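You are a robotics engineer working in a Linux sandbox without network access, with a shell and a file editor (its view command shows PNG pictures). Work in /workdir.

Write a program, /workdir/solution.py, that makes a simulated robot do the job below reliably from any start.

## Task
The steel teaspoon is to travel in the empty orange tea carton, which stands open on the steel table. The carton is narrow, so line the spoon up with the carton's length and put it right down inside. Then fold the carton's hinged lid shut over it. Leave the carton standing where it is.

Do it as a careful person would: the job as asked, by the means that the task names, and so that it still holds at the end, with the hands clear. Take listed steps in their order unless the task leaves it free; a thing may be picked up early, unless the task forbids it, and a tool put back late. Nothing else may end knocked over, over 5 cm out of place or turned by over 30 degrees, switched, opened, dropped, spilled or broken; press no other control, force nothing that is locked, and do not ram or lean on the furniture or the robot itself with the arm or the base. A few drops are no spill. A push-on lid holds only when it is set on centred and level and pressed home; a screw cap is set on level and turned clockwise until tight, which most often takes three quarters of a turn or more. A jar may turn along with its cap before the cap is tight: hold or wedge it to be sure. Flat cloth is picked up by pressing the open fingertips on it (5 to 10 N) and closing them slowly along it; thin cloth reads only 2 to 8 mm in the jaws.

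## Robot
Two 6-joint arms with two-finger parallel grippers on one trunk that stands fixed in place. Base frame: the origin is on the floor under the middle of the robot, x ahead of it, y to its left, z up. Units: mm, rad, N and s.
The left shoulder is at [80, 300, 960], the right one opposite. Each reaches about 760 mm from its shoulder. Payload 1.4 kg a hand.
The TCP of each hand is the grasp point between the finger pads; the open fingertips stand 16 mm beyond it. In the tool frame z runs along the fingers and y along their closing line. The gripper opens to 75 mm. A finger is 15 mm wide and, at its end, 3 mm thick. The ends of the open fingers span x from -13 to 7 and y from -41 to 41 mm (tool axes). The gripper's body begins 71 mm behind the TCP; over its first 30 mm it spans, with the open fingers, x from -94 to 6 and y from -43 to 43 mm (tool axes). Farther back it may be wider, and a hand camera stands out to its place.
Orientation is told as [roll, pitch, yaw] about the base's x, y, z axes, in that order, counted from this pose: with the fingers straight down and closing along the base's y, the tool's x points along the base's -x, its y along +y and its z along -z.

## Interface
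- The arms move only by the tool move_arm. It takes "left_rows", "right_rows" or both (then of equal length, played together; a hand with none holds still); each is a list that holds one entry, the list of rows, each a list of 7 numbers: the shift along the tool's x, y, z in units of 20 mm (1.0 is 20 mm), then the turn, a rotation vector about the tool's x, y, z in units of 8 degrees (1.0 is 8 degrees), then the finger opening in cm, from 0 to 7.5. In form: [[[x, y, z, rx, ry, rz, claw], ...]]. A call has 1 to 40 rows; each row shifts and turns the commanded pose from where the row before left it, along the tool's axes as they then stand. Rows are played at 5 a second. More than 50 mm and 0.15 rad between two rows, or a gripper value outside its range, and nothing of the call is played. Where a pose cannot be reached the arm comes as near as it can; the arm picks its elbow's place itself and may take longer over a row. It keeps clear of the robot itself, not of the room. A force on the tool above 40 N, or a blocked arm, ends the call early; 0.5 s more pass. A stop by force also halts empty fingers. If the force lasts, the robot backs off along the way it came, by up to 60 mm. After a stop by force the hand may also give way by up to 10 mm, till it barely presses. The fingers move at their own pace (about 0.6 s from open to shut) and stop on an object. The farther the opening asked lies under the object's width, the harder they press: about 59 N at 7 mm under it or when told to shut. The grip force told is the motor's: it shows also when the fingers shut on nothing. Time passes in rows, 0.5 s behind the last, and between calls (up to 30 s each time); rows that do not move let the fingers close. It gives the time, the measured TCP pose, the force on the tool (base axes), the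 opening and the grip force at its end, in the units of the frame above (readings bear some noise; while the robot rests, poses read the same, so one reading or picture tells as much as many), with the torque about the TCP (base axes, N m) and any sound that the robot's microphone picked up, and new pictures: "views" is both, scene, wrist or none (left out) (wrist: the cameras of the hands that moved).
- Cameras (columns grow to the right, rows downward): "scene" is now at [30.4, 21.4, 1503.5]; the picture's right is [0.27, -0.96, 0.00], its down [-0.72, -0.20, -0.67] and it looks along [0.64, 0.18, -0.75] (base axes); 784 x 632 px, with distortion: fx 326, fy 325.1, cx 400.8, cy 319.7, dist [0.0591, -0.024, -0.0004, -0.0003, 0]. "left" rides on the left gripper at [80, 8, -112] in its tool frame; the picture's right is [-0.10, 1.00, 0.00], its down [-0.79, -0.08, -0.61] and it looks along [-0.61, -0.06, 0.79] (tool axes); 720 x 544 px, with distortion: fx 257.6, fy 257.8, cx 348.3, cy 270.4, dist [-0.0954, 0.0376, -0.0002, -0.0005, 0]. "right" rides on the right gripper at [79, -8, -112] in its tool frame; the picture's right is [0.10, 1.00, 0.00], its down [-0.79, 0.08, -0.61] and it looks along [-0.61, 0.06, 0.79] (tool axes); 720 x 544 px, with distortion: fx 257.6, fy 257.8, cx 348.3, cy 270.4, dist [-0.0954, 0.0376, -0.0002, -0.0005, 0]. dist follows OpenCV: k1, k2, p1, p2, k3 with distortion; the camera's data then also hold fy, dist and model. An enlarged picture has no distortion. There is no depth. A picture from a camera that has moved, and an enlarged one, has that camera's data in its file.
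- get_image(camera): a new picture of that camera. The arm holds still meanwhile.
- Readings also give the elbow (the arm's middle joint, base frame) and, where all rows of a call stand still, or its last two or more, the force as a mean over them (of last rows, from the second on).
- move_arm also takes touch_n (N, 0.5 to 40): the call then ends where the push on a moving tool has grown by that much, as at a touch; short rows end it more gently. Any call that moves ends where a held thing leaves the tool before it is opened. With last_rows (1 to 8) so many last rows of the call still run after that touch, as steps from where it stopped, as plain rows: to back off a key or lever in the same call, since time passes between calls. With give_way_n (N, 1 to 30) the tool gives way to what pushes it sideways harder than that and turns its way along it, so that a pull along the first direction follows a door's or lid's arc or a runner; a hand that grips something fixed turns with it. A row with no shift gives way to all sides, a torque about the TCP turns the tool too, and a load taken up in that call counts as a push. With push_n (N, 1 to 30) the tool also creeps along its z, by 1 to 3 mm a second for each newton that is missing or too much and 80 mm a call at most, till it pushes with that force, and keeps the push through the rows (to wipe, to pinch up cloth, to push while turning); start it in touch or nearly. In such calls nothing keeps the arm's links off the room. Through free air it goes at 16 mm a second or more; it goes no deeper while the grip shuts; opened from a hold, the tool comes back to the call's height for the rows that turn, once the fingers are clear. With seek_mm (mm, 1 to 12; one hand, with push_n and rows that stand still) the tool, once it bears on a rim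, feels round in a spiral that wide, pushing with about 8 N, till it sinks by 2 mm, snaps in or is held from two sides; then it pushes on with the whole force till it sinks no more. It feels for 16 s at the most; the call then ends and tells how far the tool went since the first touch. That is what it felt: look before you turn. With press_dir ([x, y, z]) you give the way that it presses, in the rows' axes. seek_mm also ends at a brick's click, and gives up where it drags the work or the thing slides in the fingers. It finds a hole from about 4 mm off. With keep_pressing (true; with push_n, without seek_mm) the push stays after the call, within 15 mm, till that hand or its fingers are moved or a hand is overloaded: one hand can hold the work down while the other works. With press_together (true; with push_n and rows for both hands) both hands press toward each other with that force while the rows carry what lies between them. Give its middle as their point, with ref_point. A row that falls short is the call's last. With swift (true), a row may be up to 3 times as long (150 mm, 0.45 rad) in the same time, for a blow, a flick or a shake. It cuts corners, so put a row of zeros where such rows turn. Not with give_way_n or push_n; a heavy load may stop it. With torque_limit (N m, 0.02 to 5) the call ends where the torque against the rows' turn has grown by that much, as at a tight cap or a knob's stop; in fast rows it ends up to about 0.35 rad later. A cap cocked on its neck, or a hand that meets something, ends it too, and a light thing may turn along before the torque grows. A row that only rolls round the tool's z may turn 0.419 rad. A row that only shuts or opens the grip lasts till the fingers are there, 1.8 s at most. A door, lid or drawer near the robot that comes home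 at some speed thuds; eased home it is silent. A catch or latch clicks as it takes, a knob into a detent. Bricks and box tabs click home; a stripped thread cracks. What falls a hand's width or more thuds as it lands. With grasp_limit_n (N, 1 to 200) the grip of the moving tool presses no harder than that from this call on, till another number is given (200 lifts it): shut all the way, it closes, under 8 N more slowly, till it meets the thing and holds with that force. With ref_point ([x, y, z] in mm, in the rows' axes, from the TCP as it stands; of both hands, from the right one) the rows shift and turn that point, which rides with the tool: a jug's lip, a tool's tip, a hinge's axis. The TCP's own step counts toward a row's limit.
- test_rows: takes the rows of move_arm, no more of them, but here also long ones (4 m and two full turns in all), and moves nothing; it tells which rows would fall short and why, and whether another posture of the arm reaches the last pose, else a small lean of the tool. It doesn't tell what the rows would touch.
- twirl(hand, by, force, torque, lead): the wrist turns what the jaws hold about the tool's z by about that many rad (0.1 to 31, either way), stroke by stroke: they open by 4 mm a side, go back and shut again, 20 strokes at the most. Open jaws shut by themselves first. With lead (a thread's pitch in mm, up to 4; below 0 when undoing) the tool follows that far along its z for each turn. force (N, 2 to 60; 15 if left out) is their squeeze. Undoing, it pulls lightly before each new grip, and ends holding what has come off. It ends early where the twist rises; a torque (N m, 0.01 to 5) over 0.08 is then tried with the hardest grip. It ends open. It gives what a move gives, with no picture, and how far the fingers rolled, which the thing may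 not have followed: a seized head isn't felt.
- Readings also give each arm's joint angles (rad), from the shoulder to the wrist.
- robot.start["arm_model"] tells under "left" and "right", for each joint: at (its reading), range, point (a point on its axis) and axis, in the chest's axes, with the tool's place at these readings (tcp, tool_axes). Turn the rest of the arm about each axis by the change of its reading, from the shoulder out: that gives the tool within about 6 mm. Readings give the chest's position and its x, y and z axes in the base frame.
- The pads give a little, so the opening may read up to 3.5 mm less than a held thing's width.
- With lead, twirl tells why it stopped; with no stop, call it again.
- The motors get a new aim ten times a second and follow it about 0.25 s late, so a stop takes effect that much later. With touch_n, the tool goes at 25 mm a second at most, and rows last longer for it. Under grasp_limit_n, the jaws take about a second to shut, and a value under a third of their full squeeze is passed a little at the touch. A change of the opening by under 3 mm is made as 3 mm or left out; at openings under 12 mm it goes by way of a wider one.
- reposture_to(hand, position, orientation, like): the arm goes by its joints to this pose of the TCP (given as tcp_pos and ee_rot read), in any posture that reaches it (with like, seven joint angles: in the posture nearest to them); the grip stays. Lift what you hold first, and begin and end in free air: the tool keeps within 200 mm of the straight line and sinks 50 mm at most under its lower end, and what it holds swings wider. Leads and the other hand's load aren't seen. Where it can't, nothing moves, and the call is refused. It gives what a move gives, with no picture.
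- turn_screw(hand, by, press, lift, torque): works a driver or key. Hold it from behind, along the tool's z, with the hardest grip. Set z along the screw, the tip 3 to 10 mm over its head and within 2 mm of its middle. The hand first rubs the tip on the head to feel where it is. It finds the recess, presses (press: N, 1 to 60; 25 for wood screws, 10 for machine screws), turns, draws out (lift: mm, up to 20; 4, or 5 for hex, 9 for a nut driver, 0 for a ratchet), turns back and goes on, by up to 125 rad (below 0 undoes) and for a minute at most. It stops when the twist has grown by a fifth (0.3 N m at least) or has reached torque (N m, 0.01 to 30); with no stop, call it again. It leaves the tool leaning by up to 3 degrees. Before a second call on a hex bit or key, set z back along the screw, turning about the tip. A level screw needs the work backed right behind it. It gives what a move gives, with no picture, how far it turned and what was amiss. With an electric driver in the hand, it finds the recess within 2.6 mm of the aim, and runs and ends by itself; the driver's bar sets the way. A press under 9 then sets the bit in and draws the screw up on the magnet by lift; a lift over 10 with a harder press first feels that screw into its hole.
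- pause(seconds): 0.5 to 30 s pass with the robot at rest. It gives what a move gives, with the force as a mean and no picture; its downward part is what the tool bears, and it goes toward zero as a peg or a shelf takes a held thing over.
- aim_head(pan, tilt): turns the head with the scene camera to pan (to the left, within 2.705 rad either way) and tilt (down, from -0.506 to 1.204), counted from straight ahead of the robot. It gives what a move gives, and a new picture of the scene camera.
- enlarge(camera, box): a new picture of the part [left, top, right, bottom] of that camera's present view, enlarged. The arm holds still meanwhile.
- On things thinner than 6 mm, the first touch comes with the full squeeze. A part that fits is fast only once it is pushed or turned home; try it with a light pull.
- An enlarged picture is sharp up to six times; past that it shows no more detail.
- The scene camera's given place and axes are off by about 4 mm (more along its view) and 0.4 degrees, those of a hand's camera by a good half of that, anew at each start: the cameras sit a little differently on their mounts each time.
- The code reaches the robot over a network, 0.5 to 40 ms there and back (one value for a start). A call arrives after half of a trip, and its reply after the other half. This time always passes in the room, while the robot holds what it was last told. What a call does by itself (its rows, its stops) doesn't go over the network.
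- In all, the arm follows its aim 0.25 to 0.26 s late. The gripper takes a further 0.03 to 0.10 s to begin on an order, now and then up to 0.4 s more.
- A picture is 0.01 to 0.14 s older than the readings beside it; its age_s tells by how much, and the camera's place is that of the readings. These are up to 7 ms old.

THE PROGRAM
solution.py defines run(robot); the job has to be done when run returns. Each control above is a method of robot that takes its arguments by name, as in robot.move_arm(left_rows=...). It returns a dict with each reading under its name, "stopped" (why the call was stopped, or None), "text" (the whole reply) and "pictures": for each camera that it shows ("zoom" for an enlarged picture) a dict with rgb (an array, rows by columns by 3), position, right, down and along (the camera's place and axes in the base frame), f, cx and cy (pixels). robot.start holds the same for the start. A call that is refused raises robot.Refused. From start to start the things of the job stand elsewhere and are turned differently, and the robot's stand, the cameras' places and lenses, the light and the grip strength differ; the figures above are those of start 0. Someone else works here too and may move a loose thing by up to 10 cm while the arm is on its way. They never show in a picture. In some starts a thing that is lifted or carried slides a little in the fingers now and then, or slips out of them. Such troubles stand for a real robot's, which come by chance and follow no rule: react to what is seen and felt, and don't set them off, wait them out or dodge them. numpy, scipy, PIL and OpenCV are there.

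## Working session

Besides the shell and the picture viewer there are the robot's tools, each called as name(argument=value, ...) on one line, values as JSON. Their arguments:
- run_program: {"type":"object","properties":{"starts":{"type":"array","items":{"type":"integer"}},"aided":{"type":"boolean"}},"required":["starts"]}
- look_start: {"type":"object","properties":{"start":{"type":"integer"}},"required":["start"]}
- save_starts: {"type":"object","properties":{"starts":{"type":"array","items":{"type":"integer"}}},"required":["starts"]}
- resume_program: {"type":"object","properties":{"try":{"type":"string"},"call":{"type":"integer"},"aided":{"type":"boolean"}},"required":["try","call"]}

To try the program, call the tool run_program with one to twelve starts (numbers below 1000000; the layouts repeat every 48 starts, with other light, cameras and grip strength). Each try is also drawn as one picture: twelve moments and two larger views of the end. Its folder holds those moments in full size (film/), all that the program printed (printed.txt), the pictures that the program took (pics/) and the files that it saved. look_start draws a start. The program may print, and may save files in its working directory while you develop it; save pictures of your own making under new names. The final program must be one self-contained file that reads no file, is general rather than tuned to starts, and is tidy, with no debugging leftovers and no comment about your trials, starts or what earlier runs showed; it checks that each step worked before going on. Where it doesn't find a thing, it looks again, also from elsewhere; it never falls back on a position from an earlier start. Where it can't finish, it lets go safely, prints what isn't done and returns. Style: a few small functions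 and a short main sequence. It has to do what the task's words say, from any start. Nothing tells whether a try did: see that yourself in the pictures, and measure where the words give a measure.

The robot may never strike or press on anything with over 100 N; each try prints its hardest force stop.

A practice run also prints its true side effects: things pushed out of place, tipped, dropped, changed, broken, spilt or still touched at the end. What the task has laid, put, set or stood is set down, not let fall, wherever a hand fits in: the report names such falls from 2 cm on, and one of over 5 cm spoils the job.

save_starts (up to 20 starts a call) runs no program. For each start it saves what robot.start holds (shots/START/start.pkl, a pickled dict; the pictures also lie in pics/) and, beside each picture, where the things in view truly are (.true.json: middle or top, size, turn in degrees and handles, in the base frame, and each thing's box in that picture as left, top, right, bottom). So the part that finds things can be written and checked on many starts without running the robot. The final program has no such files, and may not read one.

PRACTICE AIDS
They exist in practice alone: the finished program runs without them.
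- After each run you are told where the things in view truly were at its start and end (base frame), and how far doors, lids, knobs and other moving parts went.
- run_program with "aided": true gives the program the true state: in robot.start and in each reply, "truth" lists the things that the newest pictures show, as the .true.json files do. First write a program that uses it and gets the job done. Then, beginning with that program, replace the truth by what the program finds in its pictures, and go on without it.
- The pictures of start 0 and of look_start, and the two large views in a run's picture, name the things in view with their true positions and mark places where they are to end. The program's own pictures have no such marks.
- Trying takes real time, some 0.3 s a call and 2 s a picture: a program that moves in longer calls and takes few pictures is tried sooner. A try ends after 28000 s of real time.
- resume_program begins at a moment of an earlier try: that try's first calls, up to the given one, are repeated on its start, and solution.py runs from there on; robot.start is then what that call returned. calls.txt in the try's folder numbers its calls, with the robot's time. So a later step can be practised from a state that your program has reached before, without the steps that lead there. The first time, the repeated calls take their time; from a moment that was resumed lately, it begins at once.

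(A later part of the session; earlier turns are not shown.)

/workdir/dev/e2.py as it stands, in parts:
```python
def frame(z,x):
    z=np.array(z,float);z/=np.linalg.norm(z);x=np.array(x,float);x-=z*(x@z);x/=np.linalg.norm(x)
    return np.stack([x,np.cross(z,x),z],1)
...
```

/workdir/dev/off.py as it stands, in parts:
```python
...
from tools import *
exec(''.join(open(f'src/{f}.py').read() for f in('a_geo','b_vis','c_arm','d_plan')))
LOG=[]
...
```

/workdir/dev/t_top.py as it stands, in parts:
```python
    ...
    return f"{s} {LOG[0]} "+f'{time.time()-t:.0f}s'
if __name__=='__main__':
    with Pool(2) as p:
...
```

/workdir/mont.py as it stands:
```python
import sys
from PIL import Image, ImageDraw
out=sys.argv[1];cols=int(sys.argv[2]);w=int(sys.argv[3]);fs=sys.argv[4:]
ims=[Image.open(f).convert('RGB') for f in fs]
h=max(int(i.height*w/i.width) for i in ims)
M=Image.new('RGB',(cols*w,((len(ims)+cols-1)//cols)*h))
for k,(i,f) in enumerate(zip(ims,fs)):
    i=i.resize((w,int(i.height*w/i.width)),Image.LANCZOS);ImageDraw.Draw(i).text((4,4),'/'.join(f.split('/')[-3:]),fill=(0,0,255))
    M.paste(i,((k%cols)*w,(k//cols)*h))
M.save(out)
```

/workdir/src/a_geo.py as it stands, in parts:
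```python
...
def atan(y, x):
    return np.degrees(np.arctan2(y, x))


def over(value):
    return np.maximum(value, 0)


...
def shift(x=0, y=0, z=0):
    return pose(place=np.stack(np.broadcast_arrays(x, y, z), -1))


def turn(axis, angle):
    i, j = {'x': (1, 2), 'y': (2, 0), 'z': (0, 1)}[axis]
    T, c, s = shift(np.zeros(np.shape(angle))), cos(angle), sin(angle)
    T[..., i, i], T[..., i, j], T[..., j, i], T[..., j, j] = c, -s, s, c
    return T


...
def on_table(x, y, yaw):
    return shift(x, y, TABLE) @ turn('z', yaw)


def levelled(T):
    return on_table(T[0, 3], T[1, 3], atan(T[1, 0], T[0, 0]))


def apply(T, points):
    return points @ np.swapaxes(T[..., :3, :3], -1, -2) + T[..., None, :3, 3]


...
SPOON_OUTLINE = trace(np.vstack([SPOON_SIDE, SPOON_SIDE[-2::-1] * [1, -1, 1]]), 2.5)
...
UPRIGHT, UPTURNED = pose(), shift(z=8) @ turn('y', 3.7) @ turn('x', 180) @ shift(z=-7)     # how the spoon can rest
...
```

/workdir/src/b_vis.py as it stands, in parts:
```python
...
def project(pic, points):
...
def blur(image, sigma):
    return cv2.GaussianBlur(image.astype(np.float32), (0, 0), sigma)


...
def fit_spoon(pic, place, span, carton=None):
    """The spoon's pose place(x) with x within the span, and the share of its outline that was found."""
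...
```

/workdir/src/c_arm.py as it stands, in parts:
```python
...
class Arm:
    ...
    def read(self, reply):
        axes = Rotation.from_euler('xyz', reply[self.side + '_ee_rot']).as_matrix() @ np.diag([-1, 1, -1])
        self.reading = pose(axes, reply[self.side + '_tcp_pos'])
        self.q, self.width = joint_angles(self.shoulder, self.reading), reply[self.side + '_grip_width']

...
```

run_program(starts=[24,2,5], aided=true)

```text
start 24: the program ran to its end; ended at 462 s after 334 calls; force stops 0; side effects: none; picture: runs/021_start24/film.png
truly, at the start (base frame, mm): teaspoon middle [673.0, -21.0, 911.0], turned -179.0 degrees; tea box middle [514.0, 42.0, 954.0], turned 127.0 degrees; tea box lid middle [484.0, 20.0, 1036.0], turned to 105.0 degrees (shut 0.0, open 105.0); red jar lid middle [648.0, 361.0, 907.0], turned -90.0 degrees; can opener head middle [345.0, 643.0, 917.0], slid to -0.0 (shut 0.0, open 100.0); can opener crank middle [253.0, 643.0, 1017.0], turned to 0.0 degrees (shut 0.0, open 360.0)
truly, at the end (base frame, mm): teaspoon middle [621.0, -135.0, 911.0], turned -152.0 degrees; tea box middle [514.0, 42.0, 954.0], turned 127.0 degrees; tea box lid middle [484.0, 20.0, 1036.0], turned to 105.0 degrees (shut 0.0, open 105.0); can opener crank middle [253.0, 643.0, 1017.0], turned to 0.0 degrees (shut 0.0, open 360.0); red jar lid middle [648.0, 361.0, 907.0], turned -90.0 degrees; can opener head middle [345.0, 643.0, 917.0], slid to -0.0 (shut 0.0, open 100.0)
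truly, parts that move: tea box lid turns from 0 (shut) to 105 (open) degrees: 105 at the start, 105 to 105 on the way, 105 at the end; can opener head slides from 0 (shut) to 100 (open) mm: -0 at the start, -0 to -0 on the way, -0 at the end; can opener crank turns from 0 (shut) to 360 (open) degrees: 0 at the start, 0 to 0 on the way, 0 at the end; silver drive wheel turns from 0 (shut) to 360 (open) degrees: 0 at the start, 0 to 0 on the way, 0 at the end; tap lever turns from 0 (shut) to 42 (open) degrees: 0 at the start, 0 to 0 on the way, 0 at the end
T inf l f0 s-44 p-48 l0 k45 | T 3 r f0 s12 p32 l-49 k0 | ! the spoon is not where it was | T 196 r f0 s0 p48 l21 k30 | T 42 r f0 s0 p48 l-42 k15 | ! the spoon is not where it was | T 125 r f0 s12 p40 l-35 k0 | ! the spoon is not where it was | T 14 r f0 s0 p48 l14 k45 | w 2.1 | T 0 r f0 s-30 p24 l-56 k0 | ! the spoon was not caught | T 0 r f0 s0 p40 l0 k30 | ! the spoon was not caught | T 1 r f0 s0 p24 l-28 k-15 | w 2.1 | T 1 r f0 s-15 p40 l49 k0 | ! the spoon is not where it was | T 0 r f0 s12 p32 l0 k-45 | w 5.4 | T 1 r f0 s-44 p40 l21 k30 | ! the spoon was not caught | cpu 56 calls 334

start 2: the program ran to its end; ended at 482 s after 371 calls; force stops 0; side effects: none; picture: runs/021_start2/film.png
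truly, at the start (base frame, mm): teaspoon middle [508.0, -265.0, 911.0], turned 79.0 degrees; tea box middle [545.0, -66.0, 954.0], turned -167.0 degrees; tea box lid middle [553.0, -102.0, 1036.0], turned to 105.0 degrees (shut 0.0, open 105.0); red jar lid middle [598.0, 217.0, 907.0], turned -90.0 degrees; can opener head middle [295.0, 643.0, 917.0], slid to -0.0 (shut 0.0, open 100.0)
truly, at the end (base frame, mm): teaspoon middle [616.0, -333.0, 911.0], turned -22.0 degrees; tea box middle [545.0, -66.0, 954.0], turned -167.0 degrees; tea box lid middle [553.0, -102.0, 1036.0], turned to 105.0 degrees (shut 0.0, open 105.0); red jar lid middle [598.0, 217.0, 907.0], turned -90.0 degrees; can opener crank middle [203.0, 643.0, 1017.0], turned to 0.0 degrees (shut 0.0, open 360.0); steel drain cover middle [902.0, -508.0, 907.0], turned -90.0 degrees; tap lever middle [847.0, -605.0, 1003.0], turned to 0.0 degrees (shut 0.0, open 42.0); can opener head middle [295.0, 643.0, 917.0], slid to -0.0 (shut 0.0, open 100.0); tap temperature knob middle [858.0, -653.0, 1003.0], turned to -0.0 degrees (shut 0.0, open 90.0)
truly, parts that move: tea box lid turns from 0 (shut) to 105 (open) degrees: 105 at the start, 105 to 105 on the way, 105 at the end; can opener head slides from 0 (shut) to 100 (open) mm: -0 at the start, -0 to -0 on the way, -0 at the end; can opener crank turns from 0 (shut) to 360 (open) degrees: 0 at the start, 0 to 0 on the way, 0 at the end; silver drive wheel turns from 0 (shut) to 360 (open) degrees: 0 at the start, 0 to 0 on the way, 0 at the end; tap lever turns from 0 (shut) to 42 (open) degrees: 0 at the start, 0 to 0 on the way, 0 at the end; tap temperature knob turns from 0 (shut) to 90 (open) degrees: -0 at the start, -0 to -0 on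 the way, -0 at the end; tap spout turns from 0 (shut) to 140 (open) degrees: 0 at the start, 0 to 0 on the way, 0 at the end
T 0 r f0 s-30 p16 l0 k45 | ! the spoon was not caught | T 0 r f0 s-30 p16 l-49 k0 | ! the spoon was not caught | T 0 r f180 s0 p-32 l-21 k-30 | w 1.9 | T 0 r f180 s-15 p-40 l-42 k15 | w 1.5 | T 0 r f180 s-30 p-40 l-35 k0 | w 0.8 | T 0 r f180 s-44 p-40 l-14 k-45 | ! the spoon was not caught | T 3 r f180 s-44 p-24 l-56 k0 | ! the spoon was not caught | T 0 r f180 s-30 p-32 l0 k-30 | w 1.5 | T 0 r f180 s0 p-32 l28 k15 | w 1.9 | T 74 r f180 s-44 p-48 l49 k0 | ! the spoon was not caught | cpu 36 calls 371

start 5: the program ran to its end; ended at 455 s after 340 calls; force stops 0; side effects: none; picture: runs/021_start5/film.png
truly, at the start (base frame, mm): teaspoon middle [575.0, -11.0, 911.0], turned -110.0 degrees; tea box middle [534.0, 211.0, 954.0], turned -128.0 degrees; tea box lid middle [563.0, 188.0, 1036.0], turned to 105.0 degrees (shut 0.0, open 105.0); can opener head middle [345.0, 643.0, 917.0], slid to -0.0 (shut 0.0, open 100.0); red jar lid middle [648.0, 466.0, 907.0], turned -90.0 degrees
truly, at the end (base frame, mm): teaspoon middle [563.0, -44.0, 911.0], turned -166.0 degrees; tea box middle [534.0, 211.0, 954.0], turned -128.0 degrees; tea box lid middle [563.0, 188.0, 1036.0], turned to 105.0 degrees (shut 0.0, open 105.0); can opener crank middle [253.0, 643.0, 1017.0], turned to 0.0 degrees (shut 0.0, open 360.0); can opener head middle [345.0, 643.0, 917.0], slid to -0.0 (shut 0.0, open 100.0); red jar lid middle [648.0, 466.0, 907.0], turned -90.0 degrees
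truly, parts that move: tea box lid turns from 0 (shut) to 105 (open) degrees: 105 at the start, 105 to 105 on the way, 105 at the end; can opener head slides from 0 (shut) to 100 (open) mm: -0 at the start, -0 to -0 on the way, -0 at the end; can opener crank turns from 0 (shut) to 360 (open) degrees: 0 at the start, 0 to 0 on the way, 0 at the end; silver drive wheel turns from 0 (shut) to 360 (open) degrees: 0 at the start, 0 to 0 on the way, 0 at the end
T 4 r f0 s0 p40 l0 k-45 | w 2.0 | T 0 l f0 s12 p16 l49 k0 | ! the spoon is not where it was | T 0 l f0 s-30 p32 l21 k-30 | w 1.8 | T 0 l f0 s-30 p40 l-42 k15 | ! the spoon was not caught | T 0 l f0 s12 p32 l-35 k0 | w 4.5 | T 0 l f0 s-15 p32 l-14 k-45 | w 1.8 | T 0 r f0 s-30 p16 l-56 k0 | ! the spoon was not caught | T 0 l f0 s12 p32 l0 k-30 | w 2.0 | T 0 r f0 s12 p32 l-28 k-15 | ! the spoon is not where it was | T 0 r f0 s0 p40 l-49 k0 | w 2.0 | cpu 38 calls 340
```

```bash
cd /workdir && for s in 24 2 5; do echo == $s; grep -v ' mv ' runs/021_start$s/log.txt | grep -e '\] T ' -e 'spoon wrist' -e '\] !' -e 'width' -e 'spoon head.*q0.[5-9]' | sed 's/tilt est//; s/spoon //; s/\[0\.[0-9]*\(, 0\.[0-9]*\)*\] //' | cut -c1-110 ; done
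```

```text
== 24
[45] wrist o13 q0.75 [668.9, -17.4] err [3.0, 2.5, 0.0] yaw 0.9  2 true 0
[46] T inf l f0 s-44 p-48 l0 k45
[56] wrist o18 q0.76 [666.9, -19.4] err [1.1, 0.2, 0.0] yaw 0.6  3 true 0
[57] T 3 r f0 s12 p32 l-49 k0
[62] wrist o19 q0.46 [664.1, -26.7] err [-1.8, -6.2, 0.0] yaw -1.7  4 true 0
[62] ! the is not where it was
[73] wrist o24 q0.67 [669.8, -17.6] err [4.0, 1.7, 0.0] yaw -0.5  6 true 0
[74] T 196 r f0 s0 p48 l21 k30
[84] wrist o29 q0.86 [671.9, -18.9] err [6.1, 0.8, 0.0] yaw 0.5  2 true 0
[85] T 42 r f0 s0 p48 l-42 k15
[90] wrist o30 q0.51 [666.9, -24.3] err [1.0, -5.4, 0.0] yaw -4.2  9 true 0
[90] ! the is not where it was
[101] wrist o35 q0.63 [669.6, -15.8] err [3.8, 2.6, 0.0] yaw -1.6  13 true 0
[102] T 125 r f0 s12 p40 l-35 k0
[107] wrist o36 q0.50 [665.6, -25.2] err [-0.3, -6.2, 0.0] yaw -4.3  9 true 0
[107] ! the is not where it was
[118] wrist o41 q0.68 [663.7, -21.0] err [-2.1, -1.6, 0.0] yaw 0.6  5 true 0
[119] T 14 r f0 s0 p48 l14 k45
[124] wrist o42 q0.80 [663.9, -23.0] err [-1.9, -2.9, 0.0] yaw 0.6  0 true 0
[147] width 2.1
[163] head o45 q0.78 [606.3, -147.7] err [-1.8, 0.5, 0.0] yaw -0.6  18 true 13
[163] T 0 r f0 s-30 p24 l-56 k0
[168] wrist o46 q0.58 [601.6, -155.1] err [-6.5, -6.6, 0.0] yaw -4.7  16 true 13
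[192] width 0.0
[192] ! the was not caught
[197] head o48 q0.77 [606.3, -147.7] err [-1.8, 0.5, 0.0] yaw -0.6  18 true 13
[197] T 0 r f0 s0 p40 l0 k30
[202] wrist o49 q0.60 [601.0, -154.6] err [-6.8, -5.7, 0.0] yaw 0.0  12 true 13
[214] width 0.0
[214] ! the was not caught
[219] head o51 q0.84 [625.5, -245.8] err [-1.9, 1.3, 0.0] yaw -0.6  18 true 13
[219] T 1 r f0 s0 p24 l-28 k-15
[224] wrist o52 q0.75 [620.3, -247.2] err [-7.4, -0.4, 0.0] yaw -0.3  22 true 13
[245] width 2.1
[261] head o55 q0.77 [591.4, -169.8] err [-1.1, 0.3, 0.0] yaw -0.6  11 true 18
[261] T 1 r f0 s-15 p40 l49 k0
[266] wrist o56 q0.49 [588.6, -174.4] err [-4.5, -3.8, 0.0] yaw -0.6  18 true 18
[266] ! the is not where it was
[271] head o58 q0.80 [591.4, -169.8] err [-1.1, 0.3, 0.0] yaw -0.6  11 true 18
[271] T 0 r f0 s12 p32 l0 k-45
[276] wrist o59 q0.60 [584.4, -172.7] err [-7.9, -2.8, 0.0] yaw -0.5  8 true 18
[287] width 5.4
[305] head o62 q0.85 [609.6, -126.3] err [-1.5, 0.2, 0.0] yaw 0.3  12 true 18
[305] T 1 r f0 s-44 p40 l21 k30
[310] wrist o63 q0.74 [607.1, -132.3] err [-4.3, -5.2, 0.0] yaw 0.9  18 true 18
[334] width 0.0
[334] ! the was not caught
== 2
[34] head o09 q0.79 [513.2, -272.1] err [-0.3, -1.8, 0.0] yaw -0.9  2 true 0
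[34] T 0 r f0 s-30 p16 l0 k45
[39] wrist o10 q0.85 [510.0, -270.2] err [-3.2, 0.1, 0.0] yaw -0.1  0 true 0
[49] width 0.0
[49] ! the was not caught
[54] head o12 q0.76 [479.3, -224.4] err [-1.1, -0.9, 0.0] yaw -0.7  3 true 0
[54] T 0 r f0 s-30 p16 l-49 k0
[59] wrist o13 q0.60 [477.6, -222.7] err [-2.8, 0.8, 0.0] yaw -4.1  3 true 0
[77] width 0.0
[77] ! the was not caught
[82] head o15 q0.76 [479.4, -224.4] err [-1.0, -0.9, 0.0] yaw -0.6  2 true 0
[82] T 0 r f180 s0 p-32 l-21 k-30
[87] wrist o16 q0.62 [478.5, -226.5] err [-1.8, -3.0, 0.0] yaw -2.1  2 true 0
[109] width 1.9
[126] head o19 q0.78 [634.2, -279.7] err [2.3, -4.9, 0.0] yaw -1.1  15 true 18
[126] T 0 r f180 s-15 p-40 l-42 k15
[131] wrist o20 q0.70 [628.8, -276.4] err [-3.0, -1.6, 0.0] yaw -1.3  16 true 18
[154] width 1.5
[170] head o23 q0.67 [628.1, -240.0] err [1.9, -3.4, 0.0] yaw -0.7  1 true 5
[170] T 0 r f180 s-30 p-40 l-35 k0
[175] wrist o24 q0.83 [623.4, -237.3] err [-2.4, -0.9, 0.0] yaw -1.2  4 true 5
[194] width 0.8
[210] head o27 q0.79 [629.5, -239.8] err [2.8, -3.3, 0.0] yaw -0.3  15 true 18
[210] T 0 r f180 s-44 p-40 l-14 k-45
[215] wrist o28 q0.76 [623.5, -238.6] err [-3.2, -2.1, 0.0] yaw -0.2  16 true 18
[238] width 0.0
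[238] ! the was not caught
[244] head o31 q0.70 [638.0, -243.4] err [2.6, -2.8, 0.0] yaw -0.6  13 true 13
[244] T 3 r f180 s-44 p-24 l-56 k0
[249] wrist o32 q0.83 [632.5, -241.8] err [-3.1, -1.0, 0.0] yaw -0.7  15 true 13
[268] width 0.0
[268] ! the was not caught
[273] head o34 q0.65 [638.2, -243.5] err [2.5, -2.8, 0.0] yaw -0.3  15 true 13
[273] T 0 r f180 s-30 p-32 l0 k-30
[278] wrist o35 q0.70 [631.4, -240.2] err [-4.0, 0.4, 0.0] yaw 0.1  13 true 13
[288] width 1.5
[305] head o38 q0.67 [622.7, -290.7] err [3.1, -6.2, 0.0] yaw -1.1  1 true 5
[305] T 0 r f180 s0 p-32 l28 k15
[310] wrist o39 q0.57 [616.6, -285.0] err [-2.6, 0.1, 0.0] yaw 0.3  4 true 5
[329] width 1.9
[346] head o43 q0.74 [623.2, -344.5] err [2.1, -6.1, 0.0] yaw -1.0  15 true 13
[346] T 74 r f180 s-44 p-48 l49 k0
[351] wrist o44 q0.82 [619.1, -342.5] err [-1.8, -3.7, 0.0] yaw -1.2  19 true 13
[371] width 0.0
[371] ! the was not caught
== 5
[34] head o09 q0.86 [572.7, -15.6] err [0.3, 1.0, 0.0] yaw 0.4  4 true 0
[34] T 4 r f0 s0 p40 l0 k-45
[39] wrist o10 q0.78 [571.1, -16.0] err [-1.3, 0.7, 0.0] yaw 0.8  3 true 0
[49] width 2.0
[65] head o13 q0.79 [565.6, -49.9] err [-0.1, 1.8, 0.0] yaw -0.3  0 true 5
[65] T 0 l f0 s12 p16 l49 k0
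[70] wrist o14 q0.48 [562.1, -53.0] err [-3.2, -1.7, 0.0] yaw 1.4  5 true 5
[70] ! the is not where it was
[75] head o16 q0.81 [565.7, -49.9] err [-0.1, 1.9, 0.0] yaw -0.3  0 true 5
[75] T 0 l f0 s-30 p32 l21 k-30
[80] wrist o17 q0.86 [566.2, -56.8] err [0.3, -4.8, 0.0] yaw 0.2  2 true 5
[102] width 1.8
[118] head o20 q0.84 [506.6, -26.6] err [1.1, 2.5, 0.0] yaw -0.0  17 true 18
[118] T 0 l f0 s-30 p40 l-42 k15
[123] wrist o21 q0.83 [503.6, -31.6] err [-1.9, -2.6, 0.0] yaw 0.3  16 true 18
[146] width 0.0
[146] ! the was not caught
[151] head o23 q0.81 [508.4, -23.4] err [0.9, 2.7, 0.0] yaw -0.2  17 true 18
[151] T 0 l f0 s12 p32 l-35 k0
[156] wrist o24 q0.78 [506.1, -28.4] err [-1.5, -2.4, 0.0] yaw -0.1  16 true 18
[174] width 4.5
[190] head o27 q0.84 [502.1, -78.5] err [0.1, 3.1, 0.0] yaw 0.3  18 true 18
[190] T 0 l f0 s-15 p32 l-14 k-45
[195] wrist o28 q0.75 [500.4, -85.0] err [-1.8, -4.0, 0.0] yaw 0.4  13 true 18
[216] width 1.8
[232] head o31 q0.86 [505.2, -44.5] err [0.4, 2.0, 0.0] yaw 0.1  0 true 5
[232] T 0 r f0 s-30 p16 l-56 k0
[237] wrist o32 q0.83 [504.5, -42.4] err [-0.4, 4.7, 0.0] yaw -0.1  5 true 5
[257] width 0.0
[257] ! the was not caught
[262] head o34 q0.86 [504.3, -42.8] err [0.1, 2.3, 0.0] yaw -0.6  14 true 18
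[262] T 0 l f0 s12 p32 l0 k-30
[267] wrist o35 q0.87 [503.3, -49.2] err [-0.8, -3.9, 0.0] yaw -0.4  15 true 18
[277] width 2.0
[293] head o38 q0.83 [532.6, 5.1] err [0.1, 2.2, 0.0] yaw -0.1  13 true 18
[293] T 0 r f0 s12 p32 l-28 k-15
[298] wrist o39 q0.49 [518.3, 7.5] err [-14.0, 3.8, 0.0] yaw 2.9  7 true 18
[298] ! the is not where it was
[303] head o41 q0.83 [532.6, 5.1] err [0.1, 2.2, 0.0] yaw -0.1  13 true 18
[303] T 0 r f0 s0 p40 l-49 k0
[308] wrist o42 q0.91 [531.4, 6.5] err [-1.4, 3.9, 0.0] yaw 0.6  16 true 18
[329] width 2.0
```

```bash
cd /workdir && python mont.py view/a.png 4 420 runs/021_start24/o{19,30,36,56,46,49}_spoon.jpg runs/021_start5/o{14,39}_spoon.jpg runs/021_start2/o{13,39}_spoon.jpg runs/021_start24/o{35,59}_spoon.jpg
```

```text
(no output)
```

View /workdir/view/a.png

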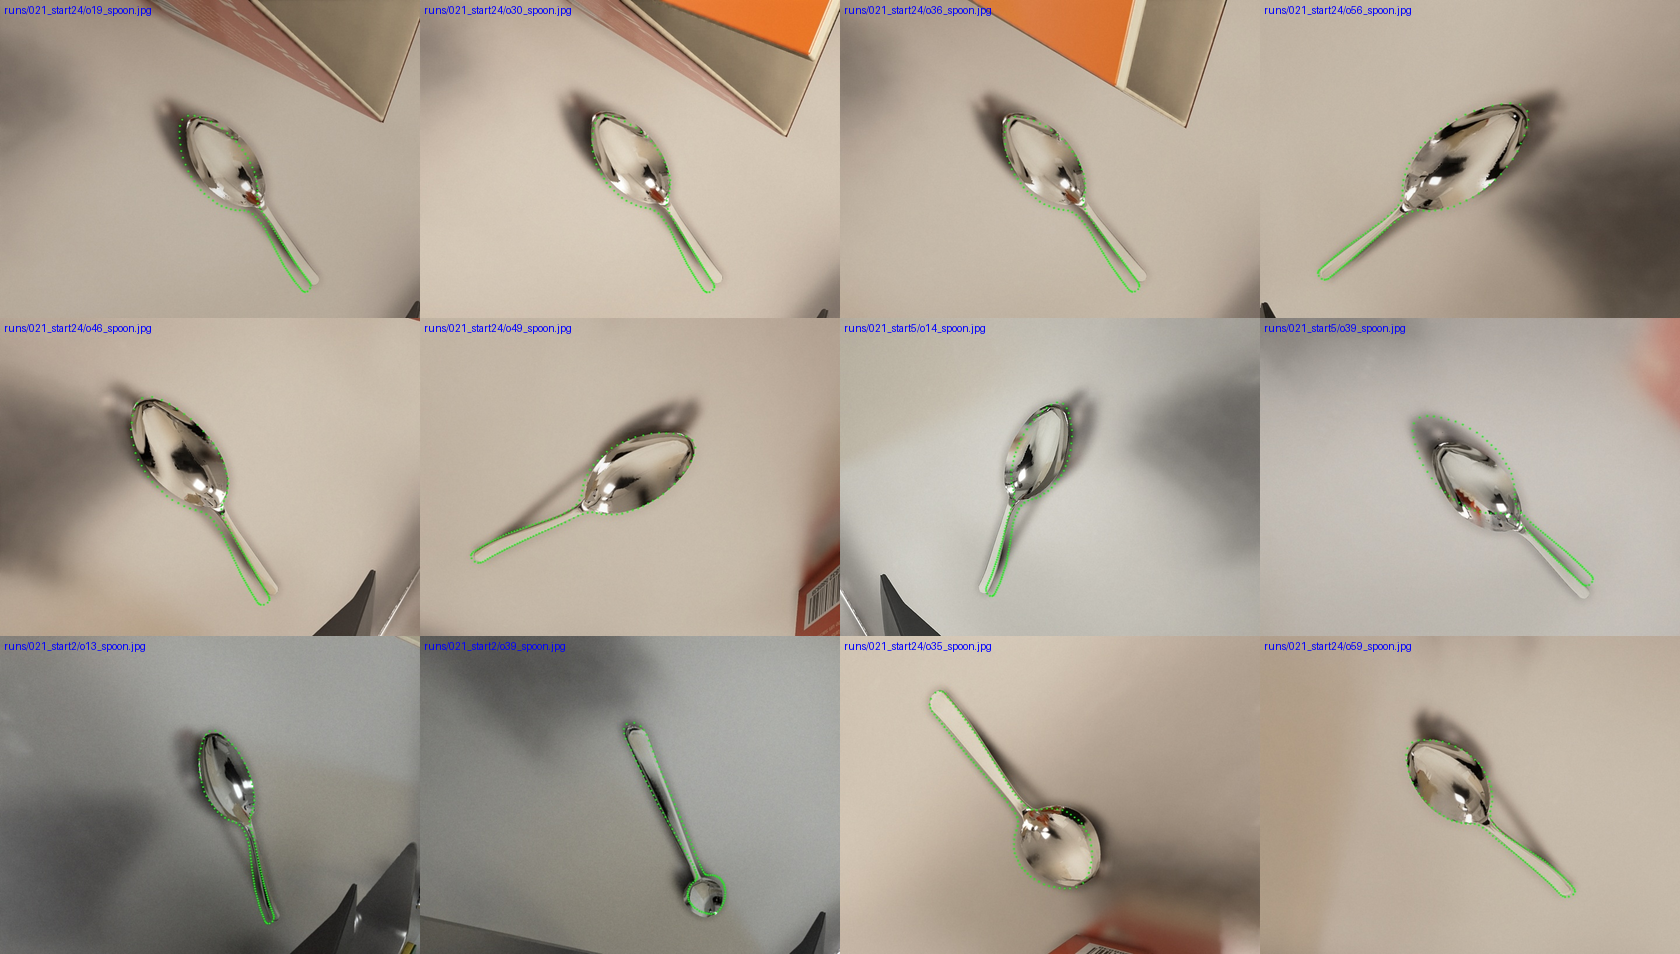

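```bash
cd /workdir && cat dev/recs.py; ls dev; ls runs/0{17,18,21}_start*/d*_spoon.pkl | wc -l
```

```text
import pickle,glob,sys,numpy as np
R=[]
for f in sorted(glob.glob(f'runs/{sys.argv[1]}_*/data.pkl')):
    for k,r in enumerate(pickle.load(open(f,'rb'))): r['st']=f.split('/')[1][9:];r['k']=k;R.append(r)
def show(r): return f"{r['st']}.{r['k']} s{r['s']} p{r['p']} l{r['l']} F{r['F']} t0 {r['tilt0']} w{r['w']} {r.get('lost','')[:12]} {r.get('tilt','')} {r.get('err','')}"
base.py
e1.py
e2.py
e3.py
e4.py
e5.py
e6.py
geo0.py
kin.py
kin0.py
lib0.py
off.py
recs.py
src_v18
sub.py
t_fold.py
t_plan.py
t_top.py
tools.py
vis0.py
x1.py
x2.py
x3.py
206ls: cannot access 'runs/017_start*/d*_spoon.pkl': No such file or directory
```

```bash
cd /workdir && cat > dev/t_spoon.py <<'E'
import sys,glob,pickle,time
exec(''.join(open(f'src/{f}.py').read() for f in('a_geo','b_vis')))
if len(sys.argv)>1 and sys.argv[1].endswith('.py'): exec(open(sys.argv[1]).read())
from multiprocessing import Pool
cv2.setNumThreads(1)
def load(f):
    pic,png,extra,truth=pickle.load(open(f,'rb'));pic=dict(pic,rgb=cv2.imdecode(png,1)[...,::-1]);return pic,extra,truth
def tp(t): return on_table(*t['centre'][:2],t['yaw'])
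ZS=globals().get('ZS',0.01)
def fit(pic,frame,posture,carton,roll=18):
    def place(x): return frame@shift(*x.T[:3])@turn('z',x.T[3])@posture@shift(z=7)@turn('x',x.T[4])@shift(z=-7)
    return fit_spoon(pic,place,np.array([25,18,ZS if 'tool' in pic else 0.01,14,roll]),carton)
def one(f):
    pic,extra,truth=load(f)
    if 'teaspoon' not in truth or 'tea box' not in truth: return
    t=truth['teaspoon'];S=extra['carton']@inv(tp(truth['tea box']))@tp(t)
    r=np.random.default_rng(len(f)+int(f[-12:-10]));up=(t.get('tilt') or 0)>90
    if norm(S[:2,3]-extra['carton'][:2,3])<50 and t['centre'][2]>912: return
    if norm(S[:2,3]-extra['T'][:2,3])>30:
        if norm(S[:2,3]-extra['T'][:2,3])<100: return
        return f,'false',max(fit(pic,levelled(extra['T']),p,extra['carton'])[1] for p in(UPRIGHT,UPTURNED)),0,0,0,0
    start=S@shift(*r.uniform(-6,6,2))@turn('z',r.uniform(-4,4))
    T,q=fit(pic,start,UPTURNED if up else UPRIGHT,extra['carton'])
    q2=fit(pic,start,UPRIGHT if up else UPTURNED,extra['carton'])[1]
    c=(inv(S)@T@[0,0,7,1])[:3]-[0,0,7];yaw=atan(*(inv(S)@T)[1::-1,0])
    if '-v' in sys.argv:
        im=np.ascontiguousarray(pic['rgb'][...,::-1])
        for u,v in project(pic,apply(T,SPOON_OUTLINE[0])): cv2.circle(im,(int(u*8),int(v*8)),8,(0,255,0),-1,cv2.LINE_AA,3)
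        cv2.imwrite('view/s_'+f[5:-10].replace('/','_').replace('start','')+'.jpg',im)
    return f,'wrist' if 'tool' in pic else 'head',q,q2,c,yaw,abs(np.degrees(np.arccos(T[2,2]))-(t.get('tilt') or 0))
if __name__=='__main__':
    t0=time.time()
    with Pool(2) as p: R=[r for r in p.map(one,sorted(glob.glob('runs/0[12][0-9]_start*/d*_spoon.pkl'))) if r]
    for kind in('head','wrist'):
        K=[r for r in R if r[1]==kind];q=np.array([r[2] for r in K]);d=q-[r[3] for r in K];yaw=np.abs([r[5] for r in K]);c=np.array([r[4] for r in K])
        print(kind,len(K),'q pct',np.percentile(q,[0,5,20,50]).round(2),'gap',np.percentile(d,[0,5,20,50]).round(2),'yaw>2:',(yaw>2).sum(),'rms',np.sqrt((c**2).mean(0)).round(1),'max',abs(c).max(0).round(1),'tilt',np.percentile([r[6] for r in K],[50,90]).round(0))
        print('   bad',[(r[0][5:-10].replace('start',''),round(r[2],2),round(r[5],1)) for r in K if abs(r[5])>2.2 or r[2]<0.55][:14])
    print('false',np.sort([r[2] for r in R if r[1]=='false'])[::-1][:8].round(2),f'{time.time()-t0:.0f}s')
E
python dev/t_spoon.py | sed 's/np.float64//g'
cat > dev/v1.py <<'E'
ZS=5
E
python dev/t_spoon.py dev/v1.py | sed 's/np.float64//g'
cat > dev/v2.py <<'E'
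ZS=5
_t=tones
def tones(pic):
    t=_t(pic);return 1.3*(t-blur(t,3))
E
python dev/t_spoon.py dev/v2.py | sed 's/np.float64//g'
```

```text
head 88 q pct [0.64 0.67 0.74 0.79] gap [-0.06  0.07  0.18  0.25] yaw>2: 0 rms [1.8 1.9 0.2] max [5.4 5.3 1. ] tilt [3. 5.]
   bad []
wrist 105 q pct [0.35 0.4  0.58 0.73] gap [-0.12 -0.07  0.01  0.12] yaw>2: 24 rms [3.8 3.3 0.1] max [14.9  8.9  1. ] tilt [ 4. 16.]
   bad [('018_16/d19', (0.6), (3.5)), ('018_17/d20', (0.51), (1.8)), ('018_17/d25', (0.37), (2.2)), ('018_17/d29', (0.37), (2.8)), ('018_17/d33', (0.37), (1.3)), ('018_17/d37', (0.35), (3.6)), ('018_17/d41', (0.38), (2.6)), ('018_17/d45', (0.4), (0.0)), ('018_17/d49', (0.45), (2.2)), ('018_21/d11', (0.8), (3.1)), ('018_21/d15', (0.74), (2.4)), ('018_21/d20', (0.45), (3.1)), ('018_24/d65', (0.49), (-4.3)), ('018_24/d69', (0.41), (-5.8))]
false [0.49 0.48 0.44 0.43 0.42 0.42 0.41 0.41] 64s
head 88 q pct [0.64 0.67 0.74 0.79] gap [-0.06  0.07  0.18  0.25] yaw>2: 0 rms [1.8 1.9 0.2] max [5.4 5.3 1. ] tilt [3. 5.]
   bad []
wrist 105 q pct [0.31 0.41 0.6  0.76] gap [-0.12 -0.04  0.03  0.13] yaw>2: 25 rms [3.5 3.1 3.1] max [13.4  9.3  6.5] tilt [ 4. 16.]
   bad [('015_1/d12', (0.73), (3.0)), ('016_0/d14', (0.74), (-2.9)), ('016_1/d10', (0.61), (-2.5)), ('016_20/d14', (0.74), (-2.3)), ('018_17/d25', (0.45), (0.5)), ('018_17/d29', (0.4), (3.3)), ('018_17/d33', (0.39), (1.4)), ('018_17/d37', (0.35), (3.6)), ('018_17/d41', (0.39), (1.8)), ('018_17/d45', (0.39), (1.7)), ('018_17/d49', (0.31), (3.8)), ('018_21/d11', (0.79), (3.0)), ('018_21/d15', (0.76), (2.2)), ('018_21/d20', (0.49), (3.8))]
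false [0.53 0.44 0.43 0.42 0.42 0.42 0.41 0.41] 68s
head 88 q pct [0.62 0.76 0.81 0.85] gap [-0.02  0.06  0.16  0.24] yaw>2: 2 rms [1.8 1.8 0.2] max [5.6 5.2 1. ] tilt [4. 6.]
   bad [('021_2/d19', (0.62), (-3.4)), ('021_2/d27', (0.65), (-2.5))]
wrist 105 q pct [0.75 0.81 0.86 0.88] gap [-0.17 -0.02  0.05  0.14] yaw>2: 2 rms [2.9 2.6 2.7] max [8.4 6.6 6.5] tilt [3. 5.]
   bad [('018_17/d45', (0.96), (-3.3)), ('018_3/d29', (0.92), (2.4))]
false [0.68 0.61 0.57 0.56 0.56 0.55 0.52 0.52] 79s
```

```bash
cd /workdir && for v in "5 1.0 1.0" "3 1.0 1.0" "3 0.8 1.0"; do set -- $v; cat > dev/v2.py <<E
ZS=5
_t=tones
def tones(pic):
    t=_t(pic);return $3*(t-$2*blur(t,$1))
E
echo $v; python dev/t_spoon.py dev/v2.py | sed 's/np.float64//g'; done
cat > dev/v3.py <<'E'
ZS=5
def sharp_slope(pic):
    t=tones(pic)
    g=np.stack([cv2.Sobel(t,-1,*o,scale=1/8) for o in((1,0),(0,1))],-1)
    wide=np.stack([blur(g[...,k],3) for k in(0,1)],-1)
    keep=over(1-1.2*np.sqrt((wide**2).sum((2,3))/((g**2).sum((2,3))+1e-9)))
    return g*keep[...,None,None]*1.3
def edge_field(pic, sigma):
    gx,gy=np.moveaxis(sharp_slope(pic),-1,0)
    xx, xy, yy = (gx * gx).mean(2), (gx * gy).mean(2), (gy * gy).mean(2)
    return blur(np.stack([xx - yy, 2 * xy], -1) / (xx + yy + 0.012**2)[..., None], sigma)
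E
python dev/t_spoon.py dev/v3.py | sed 's/np.float64//g'
```

```text
5 1.0 1.0
head 88 q pct [0.67 0.7  0.74 0.79] gap [-0.1   0.05  0.16  0.23] yaw>2: 9 rms [1.8 1.9 0.2] max [5.5 6.2 1. ] tilt [4. 9.]
   bad [('018_13/d15', (0.74), (-2.2)), ('018_13/d18', (0.74), (-2.4)), ('018_13/d21', (0.75), (-2.4)), ('018_13/d24', (0.73), (-2.2)), ('018_13/d27', (0.7), (-2.8)), ('018_13/d33', (0.74), (-2.2)), ('018_13/d36', (0.73), (-2.3))]
wrist 105 q pct [0.42 0.74 0.79 0.83] gap [-0.53 -0.06  0.03  0.13] yaw>2: 1 rms [3.  2.6 2.7] max [8.5 6.6 6.5] tilt [3. 5.]
   bad [('018_17/d20', (0.8), (2.3)), ('018_17/d41', (0.47), (-1.9)), ('018_17/d45', (0.42), (-0.7))]
false [0.61 0.56 0.51 0.5  0.5  0.5  0.49 0.49] 79s
3 1.0 1.0
head 88 q pct [0.6  0.75 0.8  0.85] gap [0.01 0.1  0.17 0.24] yaw>2: 2 rms [1.8 1.8 0.2] max [5.5 5.3 1. ] tilt [3. 6.]
   bad [('021_2/d19', (0.6), (-3.4)), ('021_2/d27', (0.64), (-2.2))]
wrist 105 q pct [0.68 0.78 0.84 0.88] gap [-0.09 -0.    0.06  0.13] yaw>2: 6 rms [2.7 2.6 2.8] max [8.4 6.6 6.5] tilt [2. 7.]
   bad [('018_17/d25', (0.91), (-2.6)), ('018_17/d33', (0.92), (-3.0)), ('018_17/d41', (0.94), (-3.2)), ('018_17/d45', (0.94), (-2.5)), ('018_17/d49', (0.88), (-3.1))]
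false [0.64 0.55 0.53 0.52 0.52 0.51 0.51 0.48] 71s
3 0.8 1.0
head 88 q pct [0.62 0.72 0.79 0.85] gap [0.01 0.08 0.18 0.25] yaw>2: 1 rms [1.8 1.8 0.2] max [5.5 5.1 1. ] tilt [3. 6.]
   bad [('021_2/d19', (0.62), (-3.1))]
wrist 105 q pct [0.73 0.77 0.83 0.87] gap [-0.05  0.02  0.06  0.14] yaw>2: 5 rms [2.7 2.6 2.7] max [8.4 6.6 6.5] tilt [2. 7.]
   bad [('018_17/d33', (0.87), (-3.4)), ('018_17/d37', (0.84), (-2.6)), ('018_17/d45', (0.96), (-2.9)), ('018_3/d29', (0.91), (2.4)), ('018_3/d33', (0.84), (-2.9))]
false [0.58 0.56 0.52 0.49 0.48 0.47 0.47 0.47] 74s
head 88 q pct [0.59 0.68 0.75 0.79] gap [-0.06  0.07  0.19  0.28] yaw>2: 0 rms [1.7 1.9 0.2] max [5.4 5.3 1. ] tilt [3. 5.]
   bad []
wrist 105 q pct [0.67 0.72 0.78 0.83] gap [-0.11 -0.02  0.04  0.16] yaw>2: 7 rms [2.8 2.5 3.1] max [11.7  6.6  6.5] tilt [2. 8.]
   bad [('018_17/d25', (0.88), (-2.8)), ('018_17/d29', (0.83), (-2.7)), ('018_17/d33', (0.83), (-3.1)), ('018_17/d37', (0.83), (-4.3)), ('018_17/d41', (0.83), (-3.0)), ('018_17/d49', (0.79), (-3.6)), ('018_3/d29', (0.86), (3.2))]
false [0.56 0.51 0.51 0.44 0.41 0.41 0.4  0.39] 81s
```

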